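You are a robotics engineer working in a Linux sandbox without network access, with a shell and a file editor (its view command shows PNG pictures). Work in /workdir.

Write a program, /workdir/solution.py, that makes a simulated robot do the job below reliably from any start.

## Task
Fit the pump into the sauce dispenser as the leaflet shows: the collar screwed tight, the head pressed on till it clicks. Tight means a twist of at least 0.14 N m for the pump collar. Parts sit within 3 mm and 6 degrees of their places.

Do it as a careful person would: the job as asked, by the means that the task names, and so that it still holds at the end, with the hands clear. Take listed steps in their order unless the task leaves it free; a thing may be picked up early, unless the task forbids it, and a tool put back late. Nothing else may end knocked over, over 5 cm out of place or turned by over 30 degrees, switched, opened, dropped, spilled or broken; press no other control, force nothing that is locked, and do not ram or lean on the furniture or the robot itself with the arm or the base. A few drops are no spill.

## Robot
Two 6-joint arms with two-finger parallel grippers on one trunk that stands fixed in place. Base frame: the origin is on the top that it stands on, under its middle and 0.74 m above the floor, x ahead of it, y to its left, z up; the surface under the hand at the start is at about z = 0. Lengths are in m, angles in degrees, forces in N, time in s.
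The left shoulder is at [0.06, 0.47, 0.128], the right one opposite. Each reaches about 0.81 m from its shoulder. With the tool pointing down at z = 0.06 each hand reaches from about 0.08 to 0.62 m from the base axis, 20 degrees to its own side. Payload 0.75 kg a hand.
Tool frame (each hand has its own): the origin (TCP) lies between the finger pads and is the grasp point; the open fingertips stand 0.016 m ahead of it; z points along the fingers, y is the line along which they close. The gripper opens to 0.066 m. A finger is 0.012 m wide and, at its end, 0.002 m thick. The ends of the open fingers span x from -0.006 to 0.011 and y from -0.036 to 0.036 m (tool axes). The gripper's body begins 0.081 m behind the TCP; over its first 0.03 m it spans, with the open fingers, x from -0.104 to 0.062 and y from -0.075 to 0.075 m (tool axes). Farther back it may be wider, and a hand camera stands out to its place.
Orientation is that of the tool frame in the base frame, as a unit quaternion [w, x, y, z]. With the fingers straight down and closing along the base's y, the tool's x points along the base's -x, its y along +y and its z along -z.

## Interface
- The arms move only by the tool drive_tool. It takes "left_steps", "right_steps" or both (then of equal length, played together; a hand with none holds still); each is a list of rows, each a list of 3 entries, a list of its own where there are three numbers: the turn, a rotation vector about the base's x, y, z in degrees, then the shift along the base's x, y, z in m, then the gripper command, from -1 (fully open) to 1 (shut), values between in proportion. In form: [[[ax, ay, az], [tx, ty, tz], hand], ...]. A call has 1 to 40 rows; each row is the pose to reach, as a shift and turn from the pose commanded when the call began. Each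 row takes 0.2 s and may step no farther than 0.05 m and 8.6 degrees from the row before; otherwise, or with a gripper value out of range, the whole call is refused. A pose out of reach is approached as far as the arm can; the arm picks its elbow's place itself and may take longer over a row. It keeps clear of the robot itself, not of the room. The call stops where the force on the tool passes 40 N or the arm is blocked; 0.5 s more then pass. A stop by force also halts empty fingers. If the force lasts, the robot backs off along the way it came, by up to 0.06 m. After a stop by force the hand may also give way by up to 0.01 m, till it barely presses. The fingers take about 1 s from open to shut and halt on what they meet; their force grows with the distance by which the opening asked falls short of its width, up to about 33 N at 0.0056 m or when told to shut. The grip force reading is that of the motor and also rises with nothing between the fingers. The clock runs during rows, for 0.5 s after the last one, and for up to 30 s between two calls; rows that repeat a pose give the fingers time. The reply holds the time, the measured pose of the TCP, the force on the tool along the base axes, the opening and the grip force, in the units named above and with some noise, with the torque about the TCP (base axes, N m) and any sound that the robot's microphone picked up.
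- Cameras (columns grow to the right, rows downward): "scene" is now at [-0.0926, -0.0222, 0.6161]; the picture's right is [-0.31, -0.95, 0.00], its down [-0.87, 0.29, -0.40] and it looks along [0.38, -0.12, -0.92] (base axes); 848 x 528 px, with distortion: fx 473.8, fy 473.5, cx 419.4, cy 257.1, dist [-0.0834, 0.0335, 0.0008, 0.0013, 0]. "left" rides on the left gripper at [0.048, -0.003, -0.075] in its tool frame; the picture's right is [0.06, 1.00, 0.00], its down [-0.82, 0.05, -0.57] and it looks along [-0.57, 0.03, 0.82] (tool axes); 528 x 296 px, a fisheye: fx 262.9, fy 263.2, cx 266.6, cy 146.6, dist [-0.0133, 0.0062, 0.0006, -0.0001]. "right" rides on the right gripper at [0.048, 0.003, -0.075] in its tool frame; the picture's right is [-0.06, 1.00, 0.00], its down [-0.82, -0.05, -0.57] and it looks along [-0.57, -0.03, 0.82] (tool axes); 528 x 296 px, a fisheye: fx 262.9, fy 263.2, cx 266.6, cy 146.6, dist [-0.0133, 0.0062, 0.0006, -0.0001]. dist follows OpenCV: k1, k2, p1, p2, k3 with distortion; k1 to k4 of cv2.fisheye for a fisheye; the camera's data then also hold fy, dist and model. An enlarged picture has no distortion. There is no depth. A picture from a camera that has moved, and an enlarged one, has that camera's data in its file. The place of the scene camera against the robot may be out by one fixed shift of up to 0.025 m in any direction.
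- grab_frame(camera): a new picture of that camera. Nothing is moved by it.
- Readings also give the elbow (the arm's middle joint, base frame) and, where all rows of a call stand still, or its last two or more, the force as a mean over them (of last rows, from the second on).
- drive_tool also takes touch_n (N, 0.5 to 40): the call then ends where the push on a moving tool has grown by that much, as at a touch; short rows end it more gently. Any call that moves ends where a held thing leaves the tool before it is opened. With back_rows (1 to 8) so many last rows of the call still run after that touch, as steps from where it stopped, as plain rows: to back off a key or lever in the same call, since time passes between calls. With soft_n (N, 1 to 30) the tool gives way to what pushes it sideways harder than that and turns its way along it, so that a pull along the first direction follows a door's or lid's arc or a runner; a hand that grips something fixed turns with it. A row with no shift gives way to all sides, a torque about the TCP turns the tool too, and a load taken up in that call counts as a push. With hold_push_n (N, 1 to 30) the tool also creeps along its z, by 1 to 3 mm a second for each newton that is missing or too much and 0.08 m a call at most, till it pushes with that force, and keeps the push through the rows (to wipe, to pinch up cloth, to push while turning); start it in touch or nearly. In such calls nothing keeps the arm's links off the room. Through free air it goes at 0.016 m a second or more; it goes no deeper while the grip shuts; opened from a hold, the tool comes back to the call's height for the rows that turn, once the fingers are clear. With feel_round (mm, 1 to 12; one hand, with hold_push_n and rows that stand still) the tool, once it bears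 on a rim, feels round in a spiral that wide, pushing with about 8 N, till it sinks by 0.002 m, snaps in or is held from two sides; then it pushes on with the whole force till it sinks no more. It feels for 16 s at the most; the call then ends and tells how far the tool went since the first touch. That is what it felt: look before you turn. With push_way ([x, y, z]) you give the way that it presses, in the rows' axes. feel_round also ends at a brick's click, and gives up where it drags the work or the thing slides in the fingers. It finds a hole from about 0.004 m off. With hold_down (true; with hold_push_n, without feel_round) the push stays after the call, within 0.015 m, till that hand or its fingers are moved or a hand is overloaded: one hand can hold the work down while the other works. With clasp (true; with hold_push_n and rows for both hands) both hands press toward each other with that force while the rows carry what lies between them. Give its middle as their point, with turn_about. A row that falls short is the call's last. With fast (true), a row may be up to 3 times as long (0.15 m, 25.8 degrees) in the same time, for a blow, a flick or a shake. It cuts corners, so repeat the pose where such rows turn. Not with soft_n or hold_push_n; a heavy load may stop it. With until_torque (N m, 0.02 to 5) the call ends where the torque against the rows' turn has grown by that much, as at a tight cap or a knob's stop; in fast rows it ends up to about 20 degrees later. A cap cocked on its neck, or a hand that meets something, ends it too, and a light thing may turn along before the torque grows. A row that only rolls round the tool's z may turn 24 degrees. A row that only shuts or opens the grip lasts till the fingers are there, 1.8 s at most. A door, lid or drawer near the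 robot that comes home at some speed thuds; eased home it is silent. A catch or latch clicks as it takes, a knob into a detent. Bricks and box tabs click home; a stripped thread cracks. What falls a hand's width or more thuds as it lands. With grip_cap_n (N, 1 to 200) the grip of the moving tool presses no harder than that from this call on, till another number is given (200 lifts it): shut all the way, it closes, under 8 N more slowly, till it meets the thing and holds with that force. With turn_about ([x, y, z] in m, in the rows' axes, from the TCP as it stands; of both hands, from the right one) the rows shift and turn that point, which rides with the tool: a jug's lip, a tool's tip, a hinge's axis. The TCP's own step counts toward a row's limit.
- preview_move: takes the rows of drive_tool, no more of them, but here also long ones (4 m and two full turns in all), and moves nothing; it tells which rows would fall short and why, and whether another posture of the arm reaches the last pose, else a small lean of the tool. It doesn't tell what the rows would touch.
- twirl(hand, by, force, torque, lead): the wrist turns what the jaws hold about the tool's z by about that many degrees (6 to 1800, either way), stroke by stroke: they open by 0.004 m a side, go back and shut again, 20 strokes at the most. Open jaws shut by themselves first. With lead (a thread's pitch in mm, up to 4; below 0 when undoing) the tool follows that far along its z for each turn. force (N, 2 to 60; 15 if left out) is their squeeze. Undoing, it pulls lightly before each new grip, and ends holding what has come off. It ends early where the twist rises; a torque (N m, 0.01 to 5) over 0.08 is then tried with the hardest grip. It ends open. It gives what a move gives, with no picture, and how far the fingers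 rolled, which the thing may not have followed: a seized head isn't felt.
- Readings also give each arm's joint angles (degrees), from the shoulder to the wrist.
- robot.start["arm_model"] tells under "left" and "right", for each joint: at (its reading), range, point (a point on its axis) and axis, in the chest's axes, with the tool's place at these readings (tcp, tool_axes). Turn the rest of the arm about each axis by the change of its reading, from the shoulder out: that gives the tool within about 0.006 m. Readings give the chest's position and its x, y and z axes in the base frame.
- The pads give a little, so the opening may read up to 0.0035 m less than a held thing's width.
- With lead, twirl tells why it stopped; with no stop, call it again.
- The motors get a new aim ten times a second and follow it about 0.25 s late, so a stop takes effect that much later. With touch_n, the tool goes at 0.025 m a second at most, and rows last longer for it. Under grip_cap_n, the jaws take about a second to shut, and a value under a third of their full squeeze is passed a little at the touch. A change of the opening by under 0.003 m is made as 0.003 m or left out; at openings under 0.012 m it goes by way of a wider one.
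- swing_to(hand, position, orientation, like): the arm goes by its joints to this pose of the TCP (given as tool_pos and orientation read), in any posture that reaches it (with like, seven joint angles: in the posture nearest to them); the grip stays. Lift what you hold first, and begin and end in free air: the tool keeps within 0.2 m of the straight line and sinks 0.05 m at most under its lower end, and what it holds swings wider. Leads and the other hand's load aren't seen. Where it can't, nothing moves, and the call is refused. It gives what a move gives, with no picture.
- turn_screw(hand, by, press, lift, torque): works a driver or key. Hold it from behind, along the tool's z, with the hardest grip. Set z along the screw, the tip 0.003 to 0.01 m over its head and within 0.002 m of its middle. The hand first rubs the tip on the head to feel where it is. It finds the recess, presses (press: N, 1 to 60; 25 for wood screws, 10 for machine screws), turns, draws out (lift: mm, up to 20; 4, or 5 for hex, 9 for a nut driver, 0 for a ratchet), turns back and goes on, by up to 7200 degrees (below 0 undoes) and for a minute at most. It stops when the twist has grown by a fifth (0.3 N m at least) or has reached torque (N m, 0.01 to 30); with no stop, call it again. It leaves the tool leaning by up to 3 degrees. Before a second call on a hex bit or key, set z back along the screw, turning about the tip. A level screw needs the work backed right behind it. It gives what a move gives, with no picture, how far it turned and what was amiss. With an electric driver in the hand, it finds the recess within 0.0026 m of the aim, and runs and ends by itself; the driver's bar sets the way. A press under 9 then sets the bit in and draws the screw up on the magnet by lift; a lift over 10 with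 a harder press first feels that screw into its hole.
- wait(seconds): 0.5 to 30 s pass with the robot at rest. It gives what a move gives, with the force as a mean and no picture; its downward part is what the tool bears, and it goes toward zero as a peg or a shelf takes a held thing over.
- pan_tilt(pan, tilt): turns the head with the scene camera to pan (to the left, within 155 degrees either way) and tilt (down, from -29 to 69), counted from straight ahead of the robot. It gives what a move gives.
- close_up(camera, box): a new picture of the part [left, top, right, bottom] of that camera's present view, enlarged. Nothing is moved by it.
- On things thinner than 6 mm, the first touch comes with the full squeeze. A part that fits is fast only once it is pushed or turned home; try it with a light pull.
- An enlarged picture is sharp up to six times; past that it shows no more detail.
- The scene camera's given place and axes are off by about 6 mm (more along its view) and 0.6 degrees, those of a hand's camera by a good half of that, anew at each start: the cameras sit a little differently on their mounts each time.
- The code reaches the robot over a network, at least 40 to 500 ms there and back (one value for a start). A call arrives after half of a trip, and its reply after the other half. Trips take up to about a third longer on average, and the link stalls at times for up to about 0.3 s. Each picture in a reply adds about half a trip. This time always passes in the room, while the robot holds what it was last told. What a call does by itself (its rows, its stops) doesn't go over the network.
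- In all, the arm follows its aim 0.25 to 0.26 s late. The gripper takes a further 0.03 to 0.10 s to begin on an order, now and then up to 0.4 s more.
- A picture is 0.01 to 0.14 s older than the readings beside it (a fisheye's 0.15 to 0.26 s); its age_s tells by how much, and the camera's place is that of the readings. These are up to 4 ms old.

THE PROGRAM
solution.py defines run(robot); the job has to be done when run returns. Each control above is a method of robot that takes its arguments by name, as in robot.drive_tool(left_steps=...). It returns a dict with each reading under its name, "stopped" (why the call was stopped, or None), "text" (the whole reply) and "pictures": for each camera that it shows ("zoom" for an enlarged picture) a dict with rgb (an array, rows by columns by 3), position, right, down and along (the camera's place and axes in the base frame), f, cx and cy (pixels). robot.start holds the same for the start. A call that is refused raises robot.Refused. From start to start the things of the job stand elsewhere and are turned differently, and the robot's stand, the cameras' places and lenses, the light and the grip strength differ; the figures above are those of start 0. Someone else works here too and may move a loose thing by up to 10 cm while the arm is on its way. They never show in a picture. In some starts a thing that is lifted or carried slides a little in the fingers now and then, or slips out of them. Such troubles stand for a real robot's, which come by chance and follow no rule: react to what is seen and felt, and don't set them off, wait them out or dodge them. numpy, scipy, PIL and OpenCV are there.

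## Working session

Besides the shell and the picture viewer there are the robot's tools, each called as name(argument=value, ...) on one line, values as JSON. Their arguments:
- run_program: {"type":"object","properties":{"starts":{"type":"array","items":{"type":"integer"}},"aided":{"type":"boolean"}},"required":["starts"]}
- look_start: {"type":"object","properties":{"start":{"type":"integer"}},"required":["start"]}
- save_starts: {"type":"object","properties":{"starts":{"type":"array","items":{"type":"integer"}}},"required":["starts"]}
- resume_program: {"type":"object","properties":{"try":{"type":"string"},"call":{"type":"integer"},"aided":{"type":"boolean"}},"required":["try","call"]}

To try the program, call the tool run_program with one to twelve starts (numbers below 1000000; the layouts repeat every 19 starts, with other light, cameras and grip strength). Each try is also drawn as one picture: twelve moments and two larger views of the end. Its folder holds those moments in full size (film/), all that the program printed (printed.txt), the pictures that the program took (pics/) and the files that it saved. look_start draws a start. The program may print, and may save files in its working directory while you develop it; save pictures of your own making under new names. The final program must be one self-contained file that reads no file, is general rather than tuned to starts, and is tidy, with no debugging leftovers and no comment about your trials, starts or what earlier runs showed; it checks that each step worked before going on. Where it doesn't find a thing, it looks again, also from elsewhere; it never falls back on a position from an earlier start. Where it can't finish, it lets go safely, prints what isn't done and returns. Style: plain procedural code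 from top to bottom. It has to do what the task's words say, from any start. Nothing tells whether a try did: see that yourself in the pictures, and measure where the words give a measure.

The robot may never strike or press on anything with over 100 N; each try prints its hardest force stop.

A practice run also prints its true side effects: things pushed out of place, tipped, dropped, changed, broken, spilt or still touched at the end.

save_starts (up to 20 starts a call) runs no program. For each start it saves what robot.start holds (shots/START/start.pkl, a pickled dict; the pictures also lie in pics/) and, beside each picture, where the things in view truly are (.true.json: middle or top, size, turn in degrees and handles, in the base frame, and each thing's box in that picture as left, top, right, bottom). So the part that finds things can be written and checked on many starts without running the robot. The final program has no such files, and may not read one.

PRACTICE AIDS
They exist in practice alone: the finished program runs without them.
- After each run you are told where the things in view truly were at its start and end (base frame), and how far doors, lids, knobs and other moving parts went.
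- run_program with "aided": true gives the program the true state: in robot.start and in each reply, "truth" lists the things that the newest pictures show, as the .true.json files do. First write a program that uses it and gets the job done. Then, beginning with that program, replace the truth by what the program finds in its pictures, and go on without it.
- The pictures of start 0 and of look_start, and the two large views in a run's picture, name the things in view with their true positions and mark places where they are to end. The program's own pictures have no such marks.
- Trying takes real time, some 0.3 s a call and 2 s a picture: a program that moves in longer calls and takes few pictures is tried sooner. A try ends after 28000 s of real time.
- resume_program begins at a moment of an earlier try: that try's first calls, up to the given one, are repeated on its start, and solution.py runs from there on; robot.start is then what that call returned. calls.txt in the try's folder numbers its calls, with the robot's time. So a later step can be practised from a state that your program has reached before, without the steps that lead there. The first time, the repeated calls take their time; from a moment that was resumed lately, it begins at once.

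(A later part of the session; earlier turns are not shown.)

```bash
cd /workdir && cat src/d_search.py src/e_plan.py
```

```text
# --------------------------------------------------------------- searching
# A tone is a range of brightness, blueness and greenness against the brown table. A thing
# is looked for where the points of its first pattern have its tone and those of the second have not.

TONES = dict(light=((0.15, 0.25, -9), (9, 9, 9)), dark=((-9, 0.3, -9), (-0.1, 9, 9)),
             wood=((0.2, -0.5, 0.025), (9, 0.1, 9)), orange=((-9, -9, -9), (9, -0.55, 9)))
PATTERNS = {
    "leaflet": ("light", dict(step=60, lines=polygon((-198, -86, 14), (198, -86, 14), (198, -44, 90), (-198, -44, 90))),
                dict(step=50, lines=polygon((-225, -44, 90), (-225, -107, 0), (225, -107, 0), (225, -44, 90))[:3])),
    "dispenser": ("light", dict(step=30, lines=rectangle(54, 67, 102)), dict(step=30, lines=rectangle(70, 83, 102))),
    "block": ("wood", dict(step=25, lines=rectangle(88, 25, 36)), dict(step=25, lines=rectangle(103, 40, 36))),
    "barrel": ("light", dict(step=15, rings=[(9, 55), (9, 75), (14, 112)]), dict(step=30, rings=[(32, 45), (34, 100)])),
    "spring": ("light", dict(step=15, rings=[(6, 15), (6, 33)]), dict(step=15, rings=[(26, 22)])),
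    "plunger": ("orange", dict(step=15, rings=[(7, 14), (3, 42)]), dict(step=15, rings=[(28, 25)])),
    "collar": ("dark", dict(step=15, rings=[(19, 10), (19, 36)]), dict(step=20, rings=[(45, 19)])),
    "head": ("light", dict(step=4, rings=[(11, 22)], lines=[((0, -22, 15), (0, -66, 12))] * 2),
             dict(step=8, lines=polygon((-13, -70, 12), (-27, 0, 12), (0, 29, 12), (27, 0, 12), (13, -70, 12))[:4])),
}
LYING = {"barrel": frame([-0.06, 0, 0.01], ry(83.8)), "spring": frame([-0.02, 0, 0.01], ry(90)),
         "plunger": frame([-0.02, 0, 0.0115], ry(95)), "collar": frame([-0.019, 0, 0.0263], ry(90))}
ROUND = ("barrel", "spring", "plunger", "collar")
FOUND = dict(leaflet=0.45, dispenser=0.55, block=0.55, barrel=0.45, spring=0.4, plunger=0.42, collar=0.42, head=0.47)


def pattern(name, which):
    return curves(PATTERNS[name][which], UP)[0] * MM


def levelled(seen, T, picture):
    """A seen pose, brought along the line of sight to the height and the tilt of T."""
    eye, place = picture["T"][:3, 3], seen[:3, 3]
    return frame(eye + (place - eye) * (T[2, 3] - eye[2]) / (place[2] - eye[2]),
                 rz(rotvec(seen[:3, :3] @ T[:3, :3].T)[2]) @ T[:3, :3])


def tone_map(picture, tone, known):
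    """1 where a pixel has the tone, 0 where it hasn't, 0.5 where a known thing is in the way."""
    colour = np.log(cv2.GaussianBlur(picture["rgb"].astype(np.float32), (0, 0), 0.8) + 8)
    colour = colour @ np.array([[1 / 3, -1, -0.5], [1 / 3, 0, 1], [1 / 3, 1, -0.5]], np.float32)
    colour -= np.median(colour[colour[..., 1] <= np.percentile(colour[..., 1], 40)], 0)
    found = ((colour > TONES[tone][0]) & (colour < TONES[tone][1])).all(2).astype(np.float32)
    for shape, at in known:
        points = apply(at, curves(shape, apply(inv(at), picture["T"][:3, 3]) / MM)[0] * MM)
        points = points[(points - picture["T"][:3, 3]) @ picture["T"][:3, 2] > 0.03]
        if len(points):
            cv2.fillConvexPoly(found, cv2.convexHull(project(picture, points).astype(np.int32)), 0.5)
    return found


def tones_at(picture, tones, places, points):
    """The tone under each of the points, when they are shifted to each of the places."""
    at = project(picture, places[:, None] + points).astype(np.float32)
    return np.vstack([cv2.remap(tones, part, None, cv2.INTER_NEAREST, borderValue=0.5)
                      for part in np.array_split(at, len(at) // 30000 + 1)])


def guesses(name, rest, picture):
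    """The likeliest few poses on the table for a thing that rests in a given way, as (score, pose)."""
    known = furnishings(name)
    tones = tone_map(picture, PATTERNS[name][0], known)
    inner, outer = apply(rest, pattern(name, 1)), apply(rest, pattern(name, 2))
    middle = inner.mean(0) * [1, 1, 0]
    inner, outer = inner - middle, outer - middle
    step = np.clip(np.ptp(inner, axis=0).max() / 30, 0.004, 0.01)
    table = np.stack(np.meshgrid(np.arange(-0.3, 0.75, step), np.arange(-0.6, 0.6, step), 0), -1).reshape(-1, 3)
    places = table[(tones_at(picture, tones, table, inner[::len(inner) // 10]) == 1).mean(1) > 0.15]
    poses, scores = [], []
    for yaw in range(0, 1 if name in ROUND and rest[2, 2] > 0.5 else 360, 8) if len(places) else ():
        within, around = (tones_at(picture, tones, places, points @ rz(yaw).T).mean(1) for points in (inner, outer))
        scores.append(within - around)
        poses.append(np.column_stack([places - rz(yaw) @ middle, np.full(len(places), yaw)]))
    found, scores, poses = [], np.ravel(scores), np.reshape(poses, (-1, 4))
    while len(found) < 6 and scores.max(initial=0) > 0.3:
        score, pose = scores.max(), poses[scores.argmax()]
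        scores[(norm(poses[:, :2] - pose[:2], axis=1) < 0.025) & (abs(wrap(poses[:, 3] - pose[3])) < 45)] = 0
        T = frame(pose[:3], rz(pose[3])) @ rest
        seen, quality = fit(model_of(name), T, picture, (10, 2, 0.3, 8), known, (6, 4, 3, 2, 2))
        found.append((score + quality, levelled(seen, T, picture)))
    return found


def recognise(name, camera, T):
    """Zoom in on a guessed pose, and note the thing's pose if its edges match there."""
    picture = picture_of(camera, extent(model_of(name), T), 0.03)
    model, around = model_of(name), in_the_way(name)
    seen, quality = match(model, T, picture, 0.025, (15, 5, 1, 8), around)
    if quality < FOUND[name] or len(outline(model, seen, picture, around)[0]) < 0.25 * len(extent(model, seen)):
        return False
    things[name] = levelled(seen, T, picture)
    return True


def locate(name, camera, overview):
    """Look for a thing in a camera's view: where it was, in the block's holes, standing, or lying."""
    places = [things[name]] if name in things else []
    if name in ("spring", "plunger") and "block" in things:
        holes = [things["block"] @ frame([x, 0, 0.026]) for x in (0, 0.06, -0.06)]
        tones = tone_map(overview, PATTERNS[name][0], ())
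        places += [T for T in holes if tones_at(overview, tones, T[None, :3, 3], pattern(name, 1)).mean() > 0.3]
    if any(recognise(name, camera, T) for T in places):
        return True
    for rest in [np.eye(4)] + ([LYING[name]] if name in LYING else []):
        for score, T in sorted(guesses(name, rest, overview), key=lambda guess: -guess[0])[:3]:
            if score > 0.7 and recognise(name, camera, T):
                return True
    return False


def survey():
    """With the hands out of the way, see where everything is that is neither fitted nor held."""
    for hand in HANDS:
        park(hand)
    overview = whole_scene()
    last = things.get("dispenser")
    locate("leaflet", "scene", overview)
    if not locate("dispenser", "scene", overview):
        things.pop("dispenser", None)
    for name in ("block", "collar", "head", "barrel", "plunger", "spring"):
        if name not in fitted and name != held.get("name"):
            locate(name, "scene", overview)
    find("dispenser")
    if last is None or norm(things["dispenser"][:3, 3] - last[:3, 3]) > 0.006:
        now["checked"].clear()


def viewpoints(point, distance, hands, pitches=(0, 12, 24, 36)):
    """Poses from which a hand's camera sees a point from a distance, the easiest first, as (cost, hand, pose)."""
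    around, found = obstacles(), []
    screens = [(shape, back) for shape, back in around if distance_to(shape, apply(back, [point]) / MM)[0] > 15]
    sight = frame([0.048 - distance * 0.35, 0, -0.075 + distance * 0.937])
    for hand, heading, pitch in product(hands, range(0, 360, 15), pitches):
        T = frame(point, tool_rotation(heading, pitch)) @ inv(sight)
        cost = strain(hand, [T], around, OPEN, 0.03) + ((pitch - 15) / 20) ** 2
        eye = (T @ now["mount"][hand])[:3, 3]
        if cost < np.inf and not any(hidden(shape, apply(back, [point]) / MM, apply(back, eye) / MM)[0]
                                     for shape, back in screens):
            found.append((cost, hand, T))
    return sorted(found, key=lambda view: view[0])


def free_hands():
    return [hand for hand in HANDS if not holding(hand)]


def go_and_look(views):
    """Take a hand to the first of the views that it can get to; that hand, or None."""
    for _, hand, T in views[:3]:
        park(HANDS[hand == "left"])
        if travel(hand, T):
            return hand
    return None


def find(name):
    """Make sure that a thing's place is known: the hands look for it where the scene camera has not found it."""
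    eye = camera_pose("scene")[:3, 3]
    behind = [things[screen][:3, 3] + gap * unit((things[screen][:3, 3] - eye) * [1, 1, 0])
              for screen, gap in (("dispenser", 0.135), ("block", 0.07)) if screen in things]
    elsewhere = [(-0.12, 0, 0)] + [(x, y, 0) for x in (0.15, 0.42, -0.1) for y in (0.24, -0.24)]
    for point in behind + elsewhere:
        if name in things:
            return
        hand = go_and_look(viewpoints(point + 0.03 * UP, 0.3, free_hands()))
        overview = hand and picture_of(hand, np.array([point]), 0.18)
        if overview:
            locate(name, hand, overview)
    need(name in things, f"the {name} is not to be found")


def read_label(picture):
    """Tell from a picture which of the dispenser's two narrow faces has the label, and make that its -y face."""
    eye = picture["T"][:3, 3]
    bands = np.array([(x, -76, z) for pair in ((69, 81), (45, 61), (25, 37)) for z in pair for x in range(-40, 41, 5)])
    for T in (things["dispenser"], things["dispenser"] @ spin(180)):
        points = apply(T, bands * MM)
        pixels = project(picture, points)
        seen = ((pixels > 0) & (pixels < picture["rgb"].shape[1::-1])).all(1)
        for shape, at in in_the_way():
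            seen &= ~hidden(shape, apply(inv(at), points) / MM, apply(inv(at), eye) / MM)
        if unit(eye - points.mean(0)) @ -T[:3, 1] > 0.17 and seen.reshape(3, -1).mean(1).min() > 0.7:
            blue = cv2.remap(picture["rgb"][..., 2], pixels.astype(np.float32)[None], None, cv2.INTER_LINEAR)
            upper, stripe, lower = np.median(np.log(blue.reshape(3, -1) + 8.0), axis=1)
            things["dispenser"] = T if min(upper, lower) - stripe > 0.4 else T @ spin(180)
            return True
    return False


# ---------------------------------------------------------------- planning
# height: where the pads cross the part's axis; depth: how far along the tool that point lies; width: the
# part's width there; pitch: the tool's liked lean from the part's axis. The rest are heights of the part's
# foot over the table: where it is centred by sight, the steps by which it is then lowered, and its seat.

WAYS = {
    "barrel": dict(height=106, depth=9.5, width=32, pitch=25, centred=(128, 84), lowered=(62, 30), seat=28),
    "spring": dict(height=30, depth=9, width=20, pitch=25, centred=(146,), lowered=(134, 123), seat=76),
    "plunger": dict(height=39, depth=8, width=13, pitch=25, centred=(146,), lowered=(133, 119), seat=116),
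    "collar": dict(height=24, depth=5, width=53, pitch=25, centred=(183, 146, 134), lowered=(118,), seat=115),
    "head": dict(height=13.5, depth=8, width=34, pitch=20, centred=(187, 179), lowered=(), seat=164.5),
}
PITCHES = (0, 12, 25, 35, 45, 55, 65)


def grasp_for(name, heading, pitch):
    """The tool's pose on a part, in the part's frame."""
    way, rotation = WAYS[name], tool_rotation(heading, pitch)
    pad = [0.5 if name == "collar" else 2.5, 0, way["depth"]]
    return frame((UP * way["height"] - rotation @ pad) * MM, rotation)


def on_dispenser(height, yaw=0):
    """The pose of a part on the dispenser's axis, with its foot so many mm over the table."""
    return things["dispenser"] @ spin(yaw) @ rise(height * MM)


def strain(hand, poses, around, width, margin=0.0):
    """How ill a run of tool poses suits the arm: 0 and up, infinite where it can't be done."""
    cost, last = 0, None
    for T in poses:
        q = joints_for(hand, T)
        if q is None or (last is not None and np.abs(q - last).max() > 70):
            return np.inf
        gap = clearance(hand, q, around, width) - margin
        if gap < 0.002:
            return np.inf
        cost = max(cost, (max(0, 0.03 - gap) / 0.012) ** 2 + (max(0, 55 - q[2]) / 15) ** 2
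                   + (max(0, 32 - q[4]) / 9) ** 2 + (q[3] / 70) ** 2 + (q[5] / 130) ** 4)
        last = q
    return cost


def pick_poses(T):
    """For a grasp pose T: the tool's poses to look from, to grip at and to lift to."""
    return [T @ rise(-0.055), T, rise(0.045) @ T]


def place_poses(name, yaw, grasp):
    """The tool's poses to look from, to enter at and to let go at."""
    way = WAYS[name]
    entry = on_dispenser(way["centred"][0] + 8, yaw) @ grasp
    end = on_dispenser(min(way["lowered"], default=way["seat"] - 15), yaw) @ grasp
    return [frame(0.045 * unit(entry[:3, 0] * [1, 1, 0]) + 0.005 * UP) @ entry, entry, end]


def best_seat(name, hand, grasp, around):
    """The least strain with which the hand sets the part in, and the part's turn on the dispenser for it."""
    width = WAYS[name]["width"] * MM + 0.012
    return min((strain(hand, place_poses(name, yaw, grasp), around, width), yaw)
               for yaw in ([0] if name == "head" else range(0, 360, 15)))


def plans(name):
    """Ways to take a part and set it in, the best first, as (cost, hand, grasp)."""
    around, found = obstacles(name), []
    for hand, pitch in product(HANDS, PITCHES):
        lean = (abs(pitch - WAYS[name]["pitch"]) / 20) ** 2
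        common = None if name == "head" else best_seat(name, hand, grasp_for(name, 0, pitch), around)[0]
        for heading in range(0, 360, 15):
            if common == np.inf or (name == "head" and abs(np.cos(np.radians(heading))) > 0.75):
                continue
            grasp = grasp_for(name, heading, pitch)
            cost = lean + strain(hand, pick_poses(things[name] @ grasp), around, OPEN)
            if cost < np.inf:
                cost += best_seat(name, hand, grasp, around)[0] if common is None else common
            if cost < np.inf:
                found.append((cost, hand, grasp))
    return sorted(found, key=lambda plan: plan[0])


def stroke_plans():
    """Ways to turn the collar, the best first, as (cost, hand, the tool's pitch, its first heading, the arc)."""
    around, found = obstacles(), []
    headings = np.arange(720, 0, -10)
    for hand, pitch in product(HANDS, (0, 8, 15, 22, 30, 40)):
        free = []
        for heading in headings[:36]:
            q = joints_for(hand, things["dispenser"] @ fitted["collar"] @ grasp_for("collar", heading, pitch))
            free.append(q is not None and q[2] > 36 and abs(q[5]) < 150 and 20 < q[4] < 119
                        and clearance(hand, q, around, fingertips=False) > 0.015)
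        run = 0
        for heading, is_free in zip(headings, free * 2):
            run = (run + 1) * is_free
            if run > 6:
                arc = 10 * (run - 1)
                found.append((600 / arc + pitch / 6 + (hand != now["hand"]) / 2, hand, pitch, heading + arc, arc))
    return sorted(found)
```

```bash
cd /workdir && cat src/f_steps.py src/g_run.py src/z_debug.py
```

```text
# ------------------------------------------------------ the hands' own eyes

def sight(hand, name, T, span):
    """A free-standing part as the hand's camera sees it near T."""
    picture = picture_of(hand, extent(model_of(name), T), span)
    around = in_the_way(name, "block")
    if T[2, 3] > 0.015 and "block" in things and norm(T[:2, 3] - things["block"][:2, 3]) < 0.1:
        around.append((SHAPES["block"], T @ rise(-0.026)))
    seen, quality = match(model_of(name), T, picture, span, (15, 15, 1 if name == "spring" else 2, 8), around)
    if quality < SEEN:
        things.pop(name, None)
    need(quality >= SEEN, f"the {name} is not where it was")
    return seen


def see_held(picture=None):
    """Measure how the part lies in the fingers."""
    need(holding(), "the part has slipped out of the fingers")
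    name, hand = held["name"], held["hand"]
    picture = picture or picture_of(hand, extent(model_of(name), held_pose()), 0.012)
    for span, doubt in ((0.005, (3, 3, 1.5, 3)), (0.015, (8, 8, 12, 12))):
        seen, quality = match(model_of(name), held_pose(), picture, span, doubt, in_the_way(name))
        if quality >= SEEN:
            held["pose"] = inv(tool_pose(hand)) @ seen
            return
    need(False, f"the {name} does not show clearly in the fingers")


def see_dispenser(hand, span):
    """Look at the dispenser, and at the part in the hand, and correct the hand's readings by it; the picture."""
    model, T = model_of("dispenser"), things["dispenser"]
    points = extent(model, T)
    if held.get("hand") == hand:
        points = np.vstack([points, extent(model_of(held["name"]), held_pose())])
    picture = picture_of(hand, points[points[:, 2] > 0.08], span)
    need(picture, "the dispenser is out of the hand's view")
    if held.get("hand") == hand:
        see_held(picture)
    doubt = (15, 15, 4, 4) if span > 0.01 else (5, 5, 1.5, 1.5)
    seen, quality = match(model, T, picture, span, doubt, in_the_way("dispenser"))
    need(quality > 0.42 and register(hand, seen, T), "the dispenser is not where it was")
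    return dict(picture, T=camera_pose(hand))


def check_hand(hand):
    """Find out how far a hand's readings are off, from a look at the dispenser."""
    if hand not in now["checked"]:
        need(go_and_look(viewpoints(on_dispenser(150)[:3, 3], 0.22, [hand])), "the hand can't look at the dispenser")
        see_dispenser(hand, 0.03)
        now["checked"].add(hand)


def offset(T, height, yaw=0):
    """How a pose lies from one on the dispenser's axis: sideways and in height (mm), in tilt and turn (degrees)."""
    D = inv(on_dispenser(height, yaw)) @ T
    return norm(D[:2, 3]) / MM, D[2, 3] / MM, angle_between(D[:3, 2], UP), bearing(D[:3, 0])


def see_part(hand, name, T):
    """The pose of a part that was left on the dispenser near T; None if it does not show there."""
    around = in_the_way("dispenser") + [(shape, at) for shape, at in placed(model_of("dispenser"), things["dispenser"])
                                        if shape is not SHAPES[name]]
    picture = picture_of(hand, extent(model_of(name), T), 0.015)
    for span, doubt in ((0.006, (1, 6, 1.5, 8)), (0.02, (8, 15, 10, 20))):
        seen, quality = match(model_of(name), T, picture, span, doubt, around)
        if quality >= SEEN:
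            return seen
    return None


def find_label():
    """Turn the dispenser's pose so that its -y face is the one with the label, which the spout is to stand over."""
    T = things["dispenser"]
    picture = picture_of("scene", extent(model_of("dispenser"), T), 0.05)
    if picture and read_label(picture):
        return
    for side in (1, -1):
        point, outward = apply(T, [0, 0.08 * side, 0.06]), side * T[:3, 1]
        views = [(cost, hand, V) for cost, hand, V in viewpoints(point, 0.28, free_hands())
                 if unit((V @ now["mount"][hand])[:3, 3] - point) @ outward > 0.33]
        hand = go_and_look(views)
        if hand:
            see_dispenser(hand, 0.03)
            if read_label(picture_of(hand, np.array([point]), 0.08)):
                return
    need(False, "the label can't be made out")


# ------------------------------------------------------------ handling parts

SEEN = 0.33


def close_in(name, hand, grasp, T):
    """Bring the open fingers round a part that stands at T, under the hand's eye, and shut them; its pose."""
    park(HANDS[hand == "left"])
    now["hand"] = hand
    set_grip(hand, OPEN)
    need(travel(hand, pick_poses(T @ grasp)[0]), f"the hand can't get to the {name}")
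    seen = sight(hand, name, T, 0.025)
    need(norm(seen[:3, 3] - T[:3, 3]) < 0.025, f"the {name} has been moved")
    need(settle(hand, seen @ grasp @ rise(-0.028), 1.5, 3), "the hand has met something")
    seen = sight(hand, name, seen, 0.008)
    for _ in range(3):
        need(settle(hand, seen @ grasp, 0.8, 1.0), "the hand has met something")
        seen = sight(hand, name, seen, 0.005)
        if (np.abs((inv(tool_pose(hand)) @ seen @ grasp)[:3, 3]) < np.array([2, 1.3, 2]) * MM).all():
            break
    set_grip(hand, 0)
    need(gripping(hand, name), f"the fingers have not closed on the {name}")
    return seen


def lift(hand):
    """Raise the tool straight up, till what it holds is clear of the table and of the dispenser's stack."""
    height = 0.045
    if held and "dispenser" in things and offset(held_pose(), 0)[0] < 40:
        height = max(0.02, WAYS[held["name"]]["centred"][0] * MM + 0.012 - held_pose()[2, 3])
    settle(hand, rise(height) @ tool_pose(hand), 4, 3)


def take(name):
    find(name)
    ways = plans(name)
    need(ways, f"neither hand can bring the {name} to the dispenser")
    _, hand, grasp = ways[0]
    check_hand(hand)
    origin = things[name]
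    seen = close_in(name, hand, grasp, origin)
    held.update(name=name, hand=hand, pose=inv(tool_pose(hand)) @ seen, origin=seen)
    del things[name]
    lift(hand)
    see_held()


def let_go(hand, name):
    """Open the fingers and draw them back along their own length."""
    set_grip(hand, WAYS[name]["width"] * MM + 0.013)
    held.clear()
    glide(hand, tool_pose(hand) @ rise(-0.05), 0.012)
    set_grip(hand, OPEN)


def centre(height, yaw):
    """Bring the held part onto the dispenser's axis at a height, looking after each move."""
    hand = held["hand"]
    for limit in (0.8, 0.8, 1.0, 1.2, 1.6):
        need(settle(hand, on_dispenser(height, yaw) @ inv(held["pose"]), 0.5), "the part has met something")
        see_dispenser(hand, 0.005)
        sideways, up, tilt, _ = offset(held_pose(), height, yaw)
        if sideways < limit and abs(up) < 3 and tilt < 2 * limit:
            return
    need(False, "the part can't be centred")


def sink(height, yaw):
    """Lower the centred part to a height; where it catches, ease it, centre it anew and go on."""
    hand = held["hand"]
    for _ in range(4):
        lower(hand, on_dispenser(height, yaw) @ inv(held["pose"]))
        see_dispenser(hand, 0.005)
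        sideways, up, _, _ = offset(held_pose(), height, yaw)
        if up < 3.5 and sideways < 3.5:
            return
        centre(height + up + 3, yaw)
    need(False, "the part does not go in")


def set_in(name):
    """Take the held part to the dispenser, centre it and lower it onto its place; its turn there."""
    hand, way = held["hand"], WAYS[name]
    cost, yaw = best_seat(name, hand, inv(held["pose"]), obstacles())
    if cost == np.inf:
        put_back()
    need(cost < np.inf, f"the {name} has to be taken anew")
    arrived = travel(hand, place_poses(name, yaw, inv(held["pose"]))[0])
    need(holding(), f"the {name} has slipped out of the fingers")
    need(arrived, "the hand can't get to the dispenser")
    see_dispenser(hand, 0.025)
    for height in way["centred"]:
        centre(height, yaw)
    for height in way["lowered"]:
        sink(height, yaw)


def put_back():
    """Set the held part down where it was taken."""
    name, hand = held["name"], held["hand"]
    T = held["origin"] @ inv(held["pose"])
    if travel(hand, rise(0.04) @ T) and holding():
        settle(hand, rise(0.012) @ T)
        glide(hand, rise(-0.001) @ T, 0.004)
        things[name] = held["origin"]
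        let_go(hand, name)


def inspect(name, near):
    """See how a fitted part lies: from where the working hand is, if that is near, and else from other sides."""
    T = things["dispenser"] @ fitted[name]
    for hand in [now["hand"]] * near + sorted(HANDS, key=lambda other: other != now["hand"]):
        if near or go_and_look(viewpoints(on_dispenser(150)[:3, 3], 0.16, [hand], (0, 6, 12))):
            see_dispenser(hand, 0.015 if near else 0.03)
            seen = see_part(hand, name, T)
            if seen is not None:
                return seen
        near = False
    del fitted[name]
    need(False, f"the {name} is not to be seen in its place")


# ---------------------------------------------------------------- the steps

def fit_part(name):
    """Take a part, set it on the dispenser and see that it sits; one that sits amiss is to be taken again."""
    survey()
    seat, fresh = WAYS[name]["seat"], name not in fitted
    if fresh:
        if not holding():
            take(name)
        set_in(name)
        let_go(held["hand"], name)
        fitted[name] = rise(seat * MM)
    seen = inspect(name, fresh and name != "spring")
    sideways, up, tilt, _ = offset(seen, seat)
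    if sideways > 2.5 or abs(up) > 3.5 or tilt > 5:
        del fitted[name]
        things[name] = seen
    need(name in fitted, f"the {name} sits amiss")


def twist(hand):
    """The torque (N m) with which the last joint turns the tool clockwise."""
    return -now["read"][hand][:3, 2] @ now["reply"][hand + "_ft_torque"]


def roll(hand, angle):
    return send(hand, [(turn(now["aim"][hand][:, 2] * angle), np.zeros(3))] * 3)


def tighten(hand, friction):
    """Turn the gripped collar on by small steps, with a firmer and firmer grip, till it bears the full twist."""
    for force in (12, 16, 22):
        set_grip(hand, 0, force)
        for _ in range(6):
            if not roll(hand, 1.5):
                return False
            if twist(hand) - friction > TWIST:
                return True
    return False


TWIST, THREAD, COLLAR_HOME = 0.26, 3, 105.7


def collar_height(hand):
    """Look at the dispenser and measure how far down the collar has got."""
    see_dispenser(hand, 0.006)
    seen = see_part(hand, "collar", things["dispenser"] @ fitted["collar"])
    need(seen is not None, "the collar is not to be seen on the neck")
    fitted["collar"] = rise(offset(seen, 0)[1] * MM)
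    return fitted["collar"][2, 3] / MM


def screw_collar():
    """Run the collar down the neck, stroke by stroke with a light grip, and tighten it."""
    survey()
    ways = stroke_plans()
    need(ways, "neither hand can turn the collar")
    _, hand, pitch, first, arc = ways[0]
    now["hand"] = hand

    def pose(angle):
        return things["dispenser"] @ fitted["collar"] @ rise(-THREAD * MM * angle / 360) @ grasp_for(
            "collar", first - angle, pitch)

    set_grip(hand, OPEN)
    need(travel(hand, rise(0.07) @ pose(0)), "the hand can't get to the collar")
    see_dispenser(hand, 0.028)
    settle(hand, rise(0.045) @ pose(0), 1.5, 3)
    for _ in range(1700 // arc + 3):
        collar_height(hand)
        need(settle(hand, pose(0), 1.0), "the hand has met something")
        roll(hand, 3)
        friction = twist(hand)
        set_grip(hand, 0, 8)
        need(gripping(hand, "collar"), "the fingers have not closed on the collar")
        angles = np.linspace(3, arc, arc // 7 + 1)[1:]
        stroke = [pose(angle) for angle in angles]
        ran_free = drive(hand, stroke, until_torque=0.12)
        turned = angles[np.argmin([norm(rotvec(T[:3, :3] @ tool_pose(hand)[:3, :3].T)) for T in stroke])]
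        low = fitted["collar"][2, 3] / MM - THREAD * turned / 360 < COLLAR_HOME + 1.5
        tight = (low or not ran_free) and tighten(hand, friction)
        set_grip(hand, OPEN)
        if tight:
            break
        fitted["collar"] = rise(-THREAD * MM * turned / 360) @ fitted["collar"]
        drive(hand, [pose(0) @ inv(grasp_for("collar", first, pitch)) @ grasp_for("collar", first - angle, pitch)
                     for angle in np.linspace(turned, 0, int(turned // 7) + 2)[1:]])
    fitted["collar"] = rise(COLLAR_HOME * MM) if tight else fitted["collar"]
    glide(hand, rise(0.05) @ tool_pose(hand), 0.012)
    need(tight, "the collar does not come tight")
    need(abs(collar_height(hand) - COLLAR_HOME) < 2, "the collar has stopped short of its seat")
    fitted["collar"] = rise(COLLAR_HOME * MM)


def press_home(hand):
    """Press the held head down till it clicks, then take the load off again."""
    T, pressed, clicked = tool_pose(hand), 0, False
    rest = (offset(held_pose(), WAYS["head"]["seat"])[1] + 2) * MM
    while pressed < 0.11 and not clicked:
        moved = bear_down(hand, T, 0.004)
        clicked = "snap" in str(now["reply"].get("heard")) or "click" in str(now["reply"].get("heard"))
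        pressed += 0.004
        if not moved:
            return clicked
    steps = int(max(0, pressed - rest) / 0.008) + 1
    for _ in range(steps):
        bear_down(hand, T, (rest - pressed) / steps)
    return clicked


def aim_spout(hand):
    """Turn the gripped head on its stem till the spout stands over the label."""
    for _ in range(3):
        see_dispenser(hand, 0.008)
        error = offset(held_pose(), 0)[3]
        if abs(error) < 1.2:
            return
        glide(hand, things["dispenser"] @ spin(-error) @ inv(things["dispenser"]) @ tool_pose(hand))


def fit_head():
    """Set the head on the stem, press it on till it clicks, and see that it sits with the spout over the label."""
    survey()
    find_label()
    if not holding():
        take("head")
    hand = held["hand"]
    set_in("head")
    need(press_home(hand), "the head has not clicked")
    aim_spout(hand)
    let_go(hand, "head")
    fitted["head"] = rise(WAYS["head"]["seat"] * MM)
    inspect("head", True)


# ------------------------------------------------------------------ the job

def begin(robot):
    """Take in the first readings, and lift the hands over everything on the table."""
    for record in (now, things, fitted, held):
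        record.clear()
    pictures = robot.start["pictures"]
    now.update(robot=robot, read={}, grip=dict.fromkeys(HANDS, -1.0), skew=dict.fromkeys(HANDS, np.eye(4)),
               scene_error=np.eye(4), scene_stated=stated_pose(pictures["scene"]), checked=set(), hand="left")
    take_readings(robot.start)
    now["aim"] = {hand: now["read"][hand][:3, :3] for hand in HANDS}
    now["ordered"] = {hand: wrist_solution(hand, now["read"][hand]) for hand in HANDS}
    now["mount"] = {hand: inv(now["read"][hand]) @ stated_pose(pictures[hand]) for hand in HANDS}


def calibrate():
    """Check the three cameras against the robot's own body, and clear the scene camera's view."""
    for hand in HANDS:
        calibrated = calibrate_mount(hand)
        park(hand)
        need(calibrated or calibrate_mount(hand), f"the {hand} camera does not show the fingers")
    take_readings(now["robot"].pan_tilt(pan=0, tilt=69))
    whole_scene()
    need(calibrate_scene(), "the scene camera does not show the foot of its mast")


def back_off():
    """After trouble: get the working hand free, without letting go of a part that it holds."""
    hand = now["hand"]
    now["checked"].discard(hand)
    if not holding():
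        set_grip(hand, OPEN)
    if tool_pose(hand)[2, 3] < 0.25:
        lift(hand)


def attempt(step, *arguments):
    """Carry out a step, beginning it again after trouble; True if it has worked."""
    for _ in range(6):
        try:
            step(*arguments)
            return True
        except (RuntimeError, now["robot"].Refused) as trouble:
            print(f"Trouble: {trouble}.")
            back_off()
    return False


def run(robot):
    begin(robot)
    steps = [("checking the cameras", calibrate),
             ("putting the barrel in", fit_part, "barrel"),
             ("putting the spring in", fit_part, "spring"),
             ("putting the plunger in", fit_part, "plunger"),
             ("putting the collar on", fit_part, "collar"),
             ("screwing the collar tight", screw_collar),
             ("pressing the head on", fit_head)]
    while steps and attempt(*steps[0][1:]):
        steps.pop(0)
    if holding():
        put_back()
    for hand in HANDS:
        park(hand)
    if steps:
        print("Not done: " + ", ".join(step[0] for step in steps) + ".")
    else:
        print("The pump is fitted: the collar is tight and the head has clicked on.")


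# ---- development hooks
import json, pickle, time, traceback
from PIL import Image
np.set_printoptions(precision=4,suppress=True,linewidth=200)
DBG={'n':0,'t0':time.time()}
_print=print
_log=open('log.txt','a')
def print(*a,**k):
    _print(*a,**k,file=_log); _log.flush()
    if a and isinstance(a[0],str) and a[0].startswith(('Not done','The pump','Trouble')): _print(*a)
def label(model):
    return '+'.join(next((k for k,v in SHAPES.items() if v is s),'other')[:4] for s,_ in model)
def mmv(v): return np.round(np.array(v)*1e3,1).tolist()
_match=match
def match(model,T,picture,span,doubt,blockers=()):
    t=time.process_time(); U,q=_match(model,T,picture,span,doubt,blockers)
    if picture is not None:
        DBG['n']+=1
        pickle.dump(dict(jpg=cv2.imencode('.jpg',picture['rgb'],[1,95])[1],model=model,T=T,U=U,q=q,span=span,doubt=doubt,blockers=blockers,name=label(model),cam={k:picture[k] for k in('T','f','cx','cy','camera')}),open('ov_%03d.pkl'%DBG['n'],'wb'))
    print('    m#%d'%DBG['n'],picture and picture['camera'],label(model),'q %.2f'%q,'d',mmv(U[:3,3]-T[:3,3]),'rot',rotvec(U[:3,:3]@T[:3,:3].T).round(1).tolist(),'t=%.0f'%now['reply']['time'],'(%.1fs)'%(time.process_time()-t))
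    return U,q
class Spy:
    def __init__(s,r): s.r=r; s.start=r.start; s.Refused=r.Refused; s.n=0
    def __getattr__(s,k):
        def f(**kw):
            s.n+=1; r=getattr(s.r,k)(**kw)
            if r.get('truth'): DBG['truth']=r['truth']
            with open('calls.pkl','ab') as out: pickle.dump((s.n,k,kw,{a:b for a,b in r.items() if a!='pictures'}),out)
            extra={a:b for a,b in r.items() if a not in s.start and a not in('truth',) and 'joints allow' not in a and 'of its own' not in a and 'mean force' not in a and a!='stops so far'}
            if extra or r.get('stopped'): print('  call',s.n,k,r.get('stopped'),extra)
            return r
        return f
def truth(name):
    for t in DBG.get('truth') or ():
        if name in t['name']: return [t[k] for k in('centre','yaw','tilt','foot_top_z')]
def traced(name,after=None,before=False):
    f=globals()[name]
    def g(*a,**k):
        args=[x for x in a if isinstance(x,(str,int,float))]
        if before: print('>',name,args,'call',now['robot'].n,'t=%.0f real=%.0f'%(now['reply']['time'],time.time()-DBG['t0']))
        r=f(*a,**k)
        if after: print('  <',name,args,after(r,*a))
        return r
    globals()[name]=g
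def state(hand):
    r=now['reply']; return 'p %s F %s tw %.3f w %.1f/%.0f q6 %.0f'%(mmv(tool_pose(hand)[:3,3]),r[hand+'_contact_force'],twist(hand),opening(hand)*1e3,r[hand+'_finger_force'],r[hand+'_joint angles'][-1])
def rel(T):
    D=inv(things['dispenser'])@T; return 'rel %s tilt %s yaw %.1f'%(mmv(D[:3,3]),np.degrees(D[:2,2]).round(1),bearing(D[:,0]))
def snapshot():
    pickle.dump(dict(now={k:v for k,v in now.items() if k not in('robot','reply')},things=things,fitted=fitted,held=held,start=now['robot'].start),open('state_%d.pkl'%now['robot'].n,'wb'))
    return ''
for n in ('fit_part','screw_collar','fit_head','take','set_in','put_back','check_hand','back_off','find_label','press_home','let_go','inspect','sink'): traced(n,before=True)
traced('survey',lambda r:{k:mmv(v[:3,3])+[round(bearing(v[:,0]))] for k,v in things.items()})
traced('attempt',lambda r,*a:(r,snapshot()))
traced('plans',lambda r,n:[(round(c,1),h,round(angle_between(g[:3,2],-UP)),joints_for(h,things[n]@g).round().tolist()) for c,h,g in r[:1]])
traced('stroke_plans',lambda r:r[:1])
traced('see_dispenser',lambda r,h,s:(rel(held_pose()) if held else '')+' skew %s %s '%(mmv(now['skew'][h][:3,3]),rotvec(now['skew'][h][:3,:3]).round(1))+state(h)+(' TRUTH %s'%truth(held['name']) if held and DBG.get('truth') else ''))
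traced('lower',lambda r,h,T:'err %s '%mmv(tool_pose(h)[:3,3]-T[:3,3])+state(h))
traced('see_part',lambda r,h,n,z:(None if r is None else rel(r),truth(n)))
traced('close_in',lambda r,n,h,g,T:'err %s %s '%(mmv((inv(tool_pose(h))@r@g)[:3,3]),rotvec((inv(tool_pose(h))@r@g)[:3,:3]).round(1))+state(h))
traced('roll',lambda r,h,a:state(h)); traced('bear_down',lambda r,h,*a:state(h)+' lean %s'%np.degrees(tool_pose(h)[:2,2]).round(1))
traced('read_label',lambda r,p:(r,bearing(things['dispenser'][:,0])))
_travel=travel
def travel(h,T):
    r=_travel(h,T)
    if not r: print('  travel FAILED',h,mmv(T[:3,3]),state(h))
    return r
_run=run
def run(robot):
    try: _run(Spy(robot))
    except Exception: print(traceback.format_exc()); raise
    print('end real=%.0f'%(time.time()-DBG['t0']),'calls',now['robot'].n,'t',now['reply']['time'])
def resume(robot,path):
    S=pickle.load(open(path,'rb')); robot=Spy(robot); first=robot.start; robot.start=S['start']
    now.update(S['now'],robot=robot); things.update(S['things']); fitted.update(S['fitted']); held.update(S['held']); take_readings(first)
    return robot
```

```bash
cd /workdir && cat dev/c2.py; cat dev/ov.py; cat dev/lg.sh; cat dev/ed.py; ls dev runs
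```

```text
from dev.ov import *
import re
ids=[('027_start2',n) for n in (86,87,88,89,90,92,100)]+[('027_start2',7),('027_start0',7),('027_start1',7),('027_start3',7)]
R=[rec(*i) for i in ids]; print([d['name'] for d,p in R])
def shape(v):
    r0,r1,rh,rl,z2,H=v
    return dict(step=1.2,rings=[(r0,0),(r1,H),(rh,H)],tubes=[(22.5,rl,0,z2),(rh,rl-0.6,z2,H-1.2),(rh,r1,H-1.2,H)])
def score(v,show=False):
    m=[(shape(v),np.eye(4))]; out=[]
    for d,p in R:
        p=coarsened(p,m,d['U']); U,q=fit(m,d['U'],p,(8,8,6,6),d['blockers'],(10,6,4,3,2,2)); out.append((q,U))
    if show: sheet([('%.2f'%q,draw(p,m,U,d['blockers'])) for (d,p),(q,U) in zip(R,out)][:9],3,500); print([(round(q,2),np.degrees(U[:2,2]).round(1).tolist()) for q,U in out])
    return np.mean([q for q,U in out])
v=np.array([26.3,24.8,7,26.3,34,38.]); best=score(v); print(best)
for step in (0.4,0.2,0.1):
    for j in (0,1,2,3,4):
        for s in (1,-1):
            while True:
                w=v.copy(); w[j]+=s*step*(5 if j==4 else 1); sc=score(w)
                if sc>best: v,best=w,sc
                else: break
    print(v,best)
score(v,True)
from dev.off import *
import cv2,glob
from PIL import Image,ImageDraw
ns=load_core(); globals().update(ns); np.set_printoptions(precision=2,suppress=True,linewidth=200)
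def rec(run,n):
    d=pickle.load(open(f'runs/{run}/ov_{n:03d}.pkl','rb'))
    return d,add_gradients(dict(d['cam'],rgb=cv2.imdecode(d['jpg'],1)))
def draw(p,model,T,blockers=(),k=2,colour=(0,255,0),im=None,gamma=0.8):
    if im is None: im=cv2.resize((255*(p['rgb']/255.)**gamma).astype(np.uint8),None,fx=k,fy=k,interpolation=cv2.INTER_CUBIC)
    if model:
        for u in outline(model,T,p,blockers)[1]: cv2.circle(im,tuple(((u+.5)*k-.5).round().astype(int).tolist()),1,colour,-1)
    return im
def sheet(items,cols=3,size=520,out='pics/m.png'):
    ims=[(t,Image.fromarray(i)) for t,i in items]; rows=(len(ims)+cols-1)//cols
    h=min(size,max(int(size*i.height/i.width) for _,i in ims)); M=Image.new('RGB',(cols*size,rows*h))
    for k,(t,i) in enumerate(ims):
        s=min(size/i.width,h/i.height); i=i.resize((int(s*i.width),int(s*i.height)),Image.LANCZOS); ImageDraw.Draw(i).text((3,3),t,fill=(255,255,0)); M.paste(i,(k%cols*size,k//cols*h))
    M.save(out)
if __name__=='__main__':
    cols,size=int(sys.argv[1]),int(sys.argv[2]); items=[]
    for a in sys.argv[3:]:
        if 'start' in a: run=a; continue
        if a[0]=='p':
            for f in sorted(glob.glob(f'runs/{run}/pics/{int(a[1:]):03d}_*.png')): items.append((f[5:],np.array(Image.open(f).convert('RGB'))))
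            continue
        if a[0]=='f':
            f=sorted(glob.glob(f'runs/{run}/film/*'))[int(a[1:])]; items.append((f[5:],np.array(Image.open(f).convert('RGB')))); continue
        raw=a[0]=='r'; a=a.lstrip('r')
        for n in range(int(a.split('-')[0]),int(a.split('-')[-1])+1):
            d,p=rec(run,n); items.append(('%s #%d %s q=%.2f'%(run,n,d['name'],d['q']),draw(p,None if raw else d['model'],d['U'],d['blockers'])))
    sheet(items,cols,size)
#!/bin/bash
# lg.sh run from-pattern nlines [m]
f=/workdir/runs/$1/log.txt; n=$(grep -n -m1 -F "$2" $f | cut -d: -f1)
tail -n +${n:-1} $f | { if [ "$4" = m ]; then cat; else grep -v "m#"; fi; } | sed "s/np.float64//g; s/'//g; s/  */ /g; s/, /,/g" | cut -c1-${W:-250} | head -${3:-60}
def sub(p,old,new):
    s=open(p).read(); assert s.count(old)==1,(p,old,s.count(old)); open(p,'w').write(s.replace(old,new))
def between(p,a,b,new):
    s=open(p).read(); i=s.index(a); j=s.index(b,i) if b else len(s); open(p,'w').write(s[:i]+new+s[j:])
A,B,C,D,P,F,G,Z=['/workdir/src/'+n+'.py' for n in 'a_base b_vision c_arm d_search e_plan f_steps g_run z_debug'.split()]
dev:
bundle.py
c1.py
c2.py
data.py
e1.py
e10.py
e2.py
e3.py
e4.py
e5.py
e6.py
e7.py
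e8.py
e9.py
ed.py
explib.py
f1.py
faces.pkl
fit0.py
h1.py
i1.py
i2.py
i3.py
i4.py
i5.py
i6.py
i7.py
i8.py
l1.py
l2.py
lg.sh
m1.py
m2.py
m3.py
m4.py
m5.py
mont.py
none.py
off.py
old_steps.py
ov.py
plot.py
s1.py
s2.py
s3.py
s4.py
s5.py
s6.py
s7.py
s8.py
scene_err.pkl
sp1.py
sp2.py
sp3.py
t_plan.py
vis.py

runs:
002_start1
003_start12
004_start0
005_start14
005_start4
006_start14
007_start14
007_start3
008_start3
009_start11
009_start15
010_start11
010_start15
011_start15
012_start15
013_start15
014_start15
015_start15
016_start15
017_start15
018_start15
019_start15
020_start0
020_start1
020_start2
020_start3
020_start4
020_start5
020_start6
020_start7
020_start8
020_start9
021_start10
021_start11
021_start12
021_start13
021_start14
021_start15
021_start16
021_start17
021_start18
022_start0
022_start1
022_start2
023_start0
023_start1
023_start2
023_start3
024_start0
024_start1
024_start3
025_start0
025_start1
025_start3
025_start4
026_start0
026_start1
026_start7
027_start0
027_start1
027_start2
027_start3
```

```bash
cd /workdir && python3 -m dev.ov 3 600 027_start2 r86 r87 r88 r89 r90 r92 && dev/lg.sh 027_start2 "> fit_part ['collar']" 60 m
```

```text
> fit_part [collar] call 192 t=218 real=439
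 m#81 scene leaf q 0.65 d [3.1,1.6,-3.7] rot [0.3,1.1,0.0] t=224 (0.3s)
 m#82 scene disp+barr+plun q 0.60 d [1.3,0.2,-3.7] rot [0.2,0.6,0.1] t=224 (0.8s)
 m#83 scene bloc q 0.98 d [2.5,1.2,-4.6] rot [-0.2,0.5,0.0] t=224 (0.4s)
 m#84 scene coll q 0.61 d [1.5,-0.6,-2.1] rot [-0.3,-0.7,-0.0] t=224 (0.3s)
 m#85 scene head q 0.84 d [0.3,-0.5,-1.1] rot [-0.5,0.3,-0.0] t=224 (0.3s)
 < survey [] {leaflet: [417.8,276.4,0.0,-98],dispenser: [155.4,-59.3,0.0,-128],block: [241.2,186.9,0.0,-92],collar: [337.2,-135.2,0.0,0],head: [91.9,-244.0,0.0,73]}
> take [collar] call 199 t=224 real=455
 < plans [collar] [((1.6),right,25,[45.0,15.0,116.0,19.0,31.0,-45.0])]
> check_hand [right] call 199 t=224 real=456
 m#86 right coll q 0.59 d [-2.6,2.7,0.1] rot [1.0,-0.2,-0.0] t=232 (0.6s)
 m#87 right coll q 0.45 d [-1.8,1.2,0.6] rot [0.2,0.2,0.1] t=234 (0.6s)
 m#88 right coll q 0.52 d [-0.2,-0.4,0.5] rot [-0.7,0.1,0.0] t=241 (0.4s)
 < close_in [collar,right] err [2.4,1.4,0.0] [-0.3 1. -0.2] p [334.2,-131.8,31.0] F [-1.6,-2.3,1.2] tw -0.042 w 51.4/32 q6 -46
 m#89 right coll q 0.37 d [2.4,2.5,-1.1] rot [-2.7,0.6,0.0] t=244 (0.3s)
> set_in [collar] call 214 t=244 real=486
 m#90 right coll q 0.42 d [0.0,0.2,-0.2] rot [-0.3,0.0,-0.0] t=247 (0.2s)
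 m#91 right disp+barr+plun q 0.63 d [-0.0,-0.7,0.1] rot [0.1,0.1,-0.0] t=247 (0.9s)
 < see_dispenser [right,0.025] rel [36.0,22.1,198.4] tilt [ 0.2 -0.8] yaw 135.1 skew [-1.6,6.3,-2.8] [-2.9 -0.7 1. ] p [149.8,-105.4,229.3] F [1.6,9.1,3.5] tw 0.038 w 51.4/33 q6 -7 TRUTH [[0.152,-0.104,0.218],135.0,3,[0.197,0.238]]
 m#92 right coll q 0.37 d [-0.2,0.6,0.6] rot [3.7,-0.1,-0.0] t=253 (0.3s)
 m#93 right disp+barr+plun q 0.50 d [-1.9,-1.0,0.4] rot [-0.3,0.1,0.6] t=253 (0.5s)
 < see_dispenser [right,0.005] rel [0.6,1.5,182.8] tilt [3.3 2.3] yaw 134.4 skew [-1.5,5.0,-2.4] [-2.6 -1. 1.5] p [155.7,-65.7,213.1] F [2.0,9.8,-0.2] tw -0.051 w 51.3/33 q6 -6 TRUTH [[0.158,-0.064,0.202],135.0,3,[0.181,0.223]]
 m#94 right coll q 0.36 d [0.0,-0.0,0.1] rot [0.2,-0.1,-0.0] t=258 (0.3s)
 m#95 right disp+barr+plun q 0.52 d [1.9,-0.4,0.6] rot [-0.2,-0.1,-0.3] t=258 (0.5s)
 < see_dispenser [right,0.005] rel [3.1,-0.1,182.5] tilt [0.3 0.3] yaw 135.4 skew [-0.6,6.3,-2.1] [-2.8 -1.2 1.3] p [153.1,-64.7,212.9] F [-2.1,-5.0,-4.3] tw 0.045 w 51.3/32 q6 -7 TRUTH [[0.156,-0.064,0.202],136.0,1,[0.183,0.221]]
 m#96 right coll q 0.37 d [-0.0,0.0,-0.0] rot [0.0,0.1,0.0] t=262 (0.3s)
 m#97 right disp+barr+plun q 0.53 d [-0.9,-0.0,-0.2] rot [-0.0,0.1,0.1] t=262 (0.5s)
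 < see_dispenser [right,0.005] rel [1.7,1.1,183.9] tilt [0.2 0.3] yaw 134.9 skew [-0.7,5.7,-2.2] [-2.8 -1.3 1.3] p [154.9,-64.3,214.3] F [2.5,11.1,0.2] tw 0.062 w 51.3/32 q6 -6 TRUTH [[0.157,-0.063,0.203],136.0,1,[0.184,0.223]]
 m#98 right coll q 0.36 d [0.0,-0.0,0.0] rot [0.1,0.0,0.0] t=263 (0.3s)
 m#99 right disp+barr+plun q 0.52 d [0.3,-0.2,0.0] rot [-0.0,-0.0,-0.0] t=263 (0.5s)
 < see_dispenser [right,0.005] rel [2.0,0.4,182.2] tilt [-0. -0.1] yaw 134.9 skew [-0.7,5.9,-2.2] [-2.8 -1.3 1.3] p [154.0,-63.9,212.6] F [-1.5,-8.7,-6.0] tw -0.021 w 51.3/32 q6 -6 TRUTH [[0.156,-0.063,0.202],136.0,2,[0.182,0.222]]
 m#100 right coll q 0.37 d [-0.0,0.0,-0.1] rot [-0.2,0.1,-0.0] t=270 (0.3s)
 m#101 right disp+barr+plun q 0.52 d [0.3,0.1,-0.1] rot [-0.0,-0.0,-0.0] t=270 (0.5s)
 < see_dispenser [right,0.005] rel [1.4,0.9,182.6] tilt [-0.1 0. ] yaw 135.3 skew [-0.6,6.1,-2.4] [-2.8 -1.3 1.3] p [154.9,-63.8,213.1] F [-2.2,-8.6,-2.3] tw 0.001 w 51.3/33 q6 -6 TRUTH [[0.157,-0.063,0.202],136.0,1,[0.182,0.222]]
Trouble: the part cant be centred.
> back_off [] call 239 t=270 real=551
> fit_part [collar] call 240 t=272 real=556
 m#102 scene leaf q 0.65 d [3.1,1.5,-3.6] rot [0.3,1.1,-0.0] t=276 (0.2s)
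 m#103 scene disp+barr+plun q 0.61 d [1.5,-0.5,-3.7] rot [0.3,0.6,-0.0] t=276 (0.8s)
 m#104 scene bloc q 0.98 d [2.5,1.2,-4.6] rot [-0.2,0.5,0.0] t=276 (0.3s)
 m#105 scene head q 0.85 d [0.4,-0.6,-1.2] rot [-0.5,0.3,0.0] t=276 (0.3s)
 < survey [] {leaflet: [417.8,276.4,0.0,-98],dispenser: [155.5,-59.3,0.0,-128],block: [241.2,186.9,0.0,-92],head: [91.9,-244.0,0.0,73]}
> set_in [collar] call 246 t=276 real=578
 m#106 right coll q 0.38 d [0.3,-0.3,0.4] rot [0.3,-0.4,0.1] t=282 (0.2s)
 m#107 right disp+barr+plun q 0.89 d [3.3,0.2,0.1] rot [0.1,-0.4,-0.8] t=282 (0.8s)
 < see_dispenser [right,0.025] rel [46.3,24.8,194.6] tilt [-1.6 -0.8] yaw 136.2 skew [-0.3,7.1,-2.6] [-3.5 -1.1 0.7] p [146.6,-112.6,224.8] F [1.2,0.1,5.2] tw 0.007 w 51.3/32 q6 -8 TRUTH [[0.148,-0.111,0.213],137.0,3,[0.193,0.234]]
 m#108 right coll q 0.37 d [-0.1,-0.4,-0.9] rot [-3.8,0.4,-0.0] t=290 (0.3s)
 m#109 right disp+barr+plun q 0.52 d [-2.7,0.2,0.2] rot [0.1,0.3,0.8] t=290 (0.4s)
 < see_dispenser [right,0.005] rel [0.4,3.1,181.9] tilt [-3. -2.3] yaw 134.1 skew [-0.4,5.7,-2.3] [-2.8 -1.1 1.2] p [156.9,-63.5,212.8] F [-0.2,-5.4,-1.8] tw -0.006 w 51.3/33 q6 -5 TRUTH [[0.159,-0.062,0.202],135.0,2,[0.182,0.222]]
 m#110 right coll q 0.41 d [0.0,-0.1,-0.1] rot [-0.4,0.1,0.0] t=294 (0.3s)
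 m#111 right disp+barr+plun q 0.51 d [-1.1,-1.2,-1.3] rot [0.0,0.1,0.2] t=294 (0.5s)
 < see_dispenser [right,0.005] rel [0.7,0.7,183.1] tilt [-0.5 -0.2] yaw 135.1 skew [-2.3,5.3,-2.8] [-2.7 -1.1 1.4] p [155.0,-64.2,213.9] F [0.1,-0.8,0.9] tw -0.032 w 51.3/33 q6 -7 TRUTH [[0.157,-0.063,0.202],136.0,2,[0.182,0.222]]
 m#112 right coll q 0.40 d [-0.0,0.0,-0.0] rot [0.0,-0.1,0.0] t=297 (0.3s)
 m#113 right disp+barr+plun q 0.51 d [-0.3,0.7,1.1] rot [-0.2,0.1,0.2] t=297 (0.4s)
 < see_dispenser [right,0.005] rel [2.3,1.6,180.9] tilt [ 0. -0.] yaw 134.5 skew [-0.7,4.9,-2.4] [-2.6 -1.3 1.5] p [154.6,-66.4,211.8] F [2.3,10.6,3.1] tw 0.016 w 51.3/32 q6 -6 TRUTH [[0.156,-0.064,0.201],135.0,2,[0.181,0.221]]
 m#114 right coll q 0.41 d [-0.0,0.0,-0.0] rot [-0.0,0.1,0.0] t=301 (0.3s)
 m#115 right disp+barr+plun q 0.50 d [0.1,0.1,-0.1] rot [0.1,0.0,0.0] t=301 (0.4s)
 < see_dispenser [right,0.005] rel [1.4,1.2,183.5] tilt [ 0. -0.1] yaw 135.1 skew [-1.0,5.1,-2.4] [-2.5 -1.2 1.5] p [154.7,-65.3,214.3] F [-0.8,-5.2,-1.4] tw 0.034 w 51.3/33 q6 -7 TRUTH [[0.157,-0.064,0.203],136.0,3,[0.183,0.224]]
 m#116 right coll q 0.39 d [-0.0,-0.1,0.1] rot [-0.1,0.1,0.0] t=305 (0.3s)
 m#117 right disp+barr+plun q 0.50 d [-0.1,-0.4,-0.5] rot [-0.1,0.0,-0.0] t=305 (0.5s)
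```

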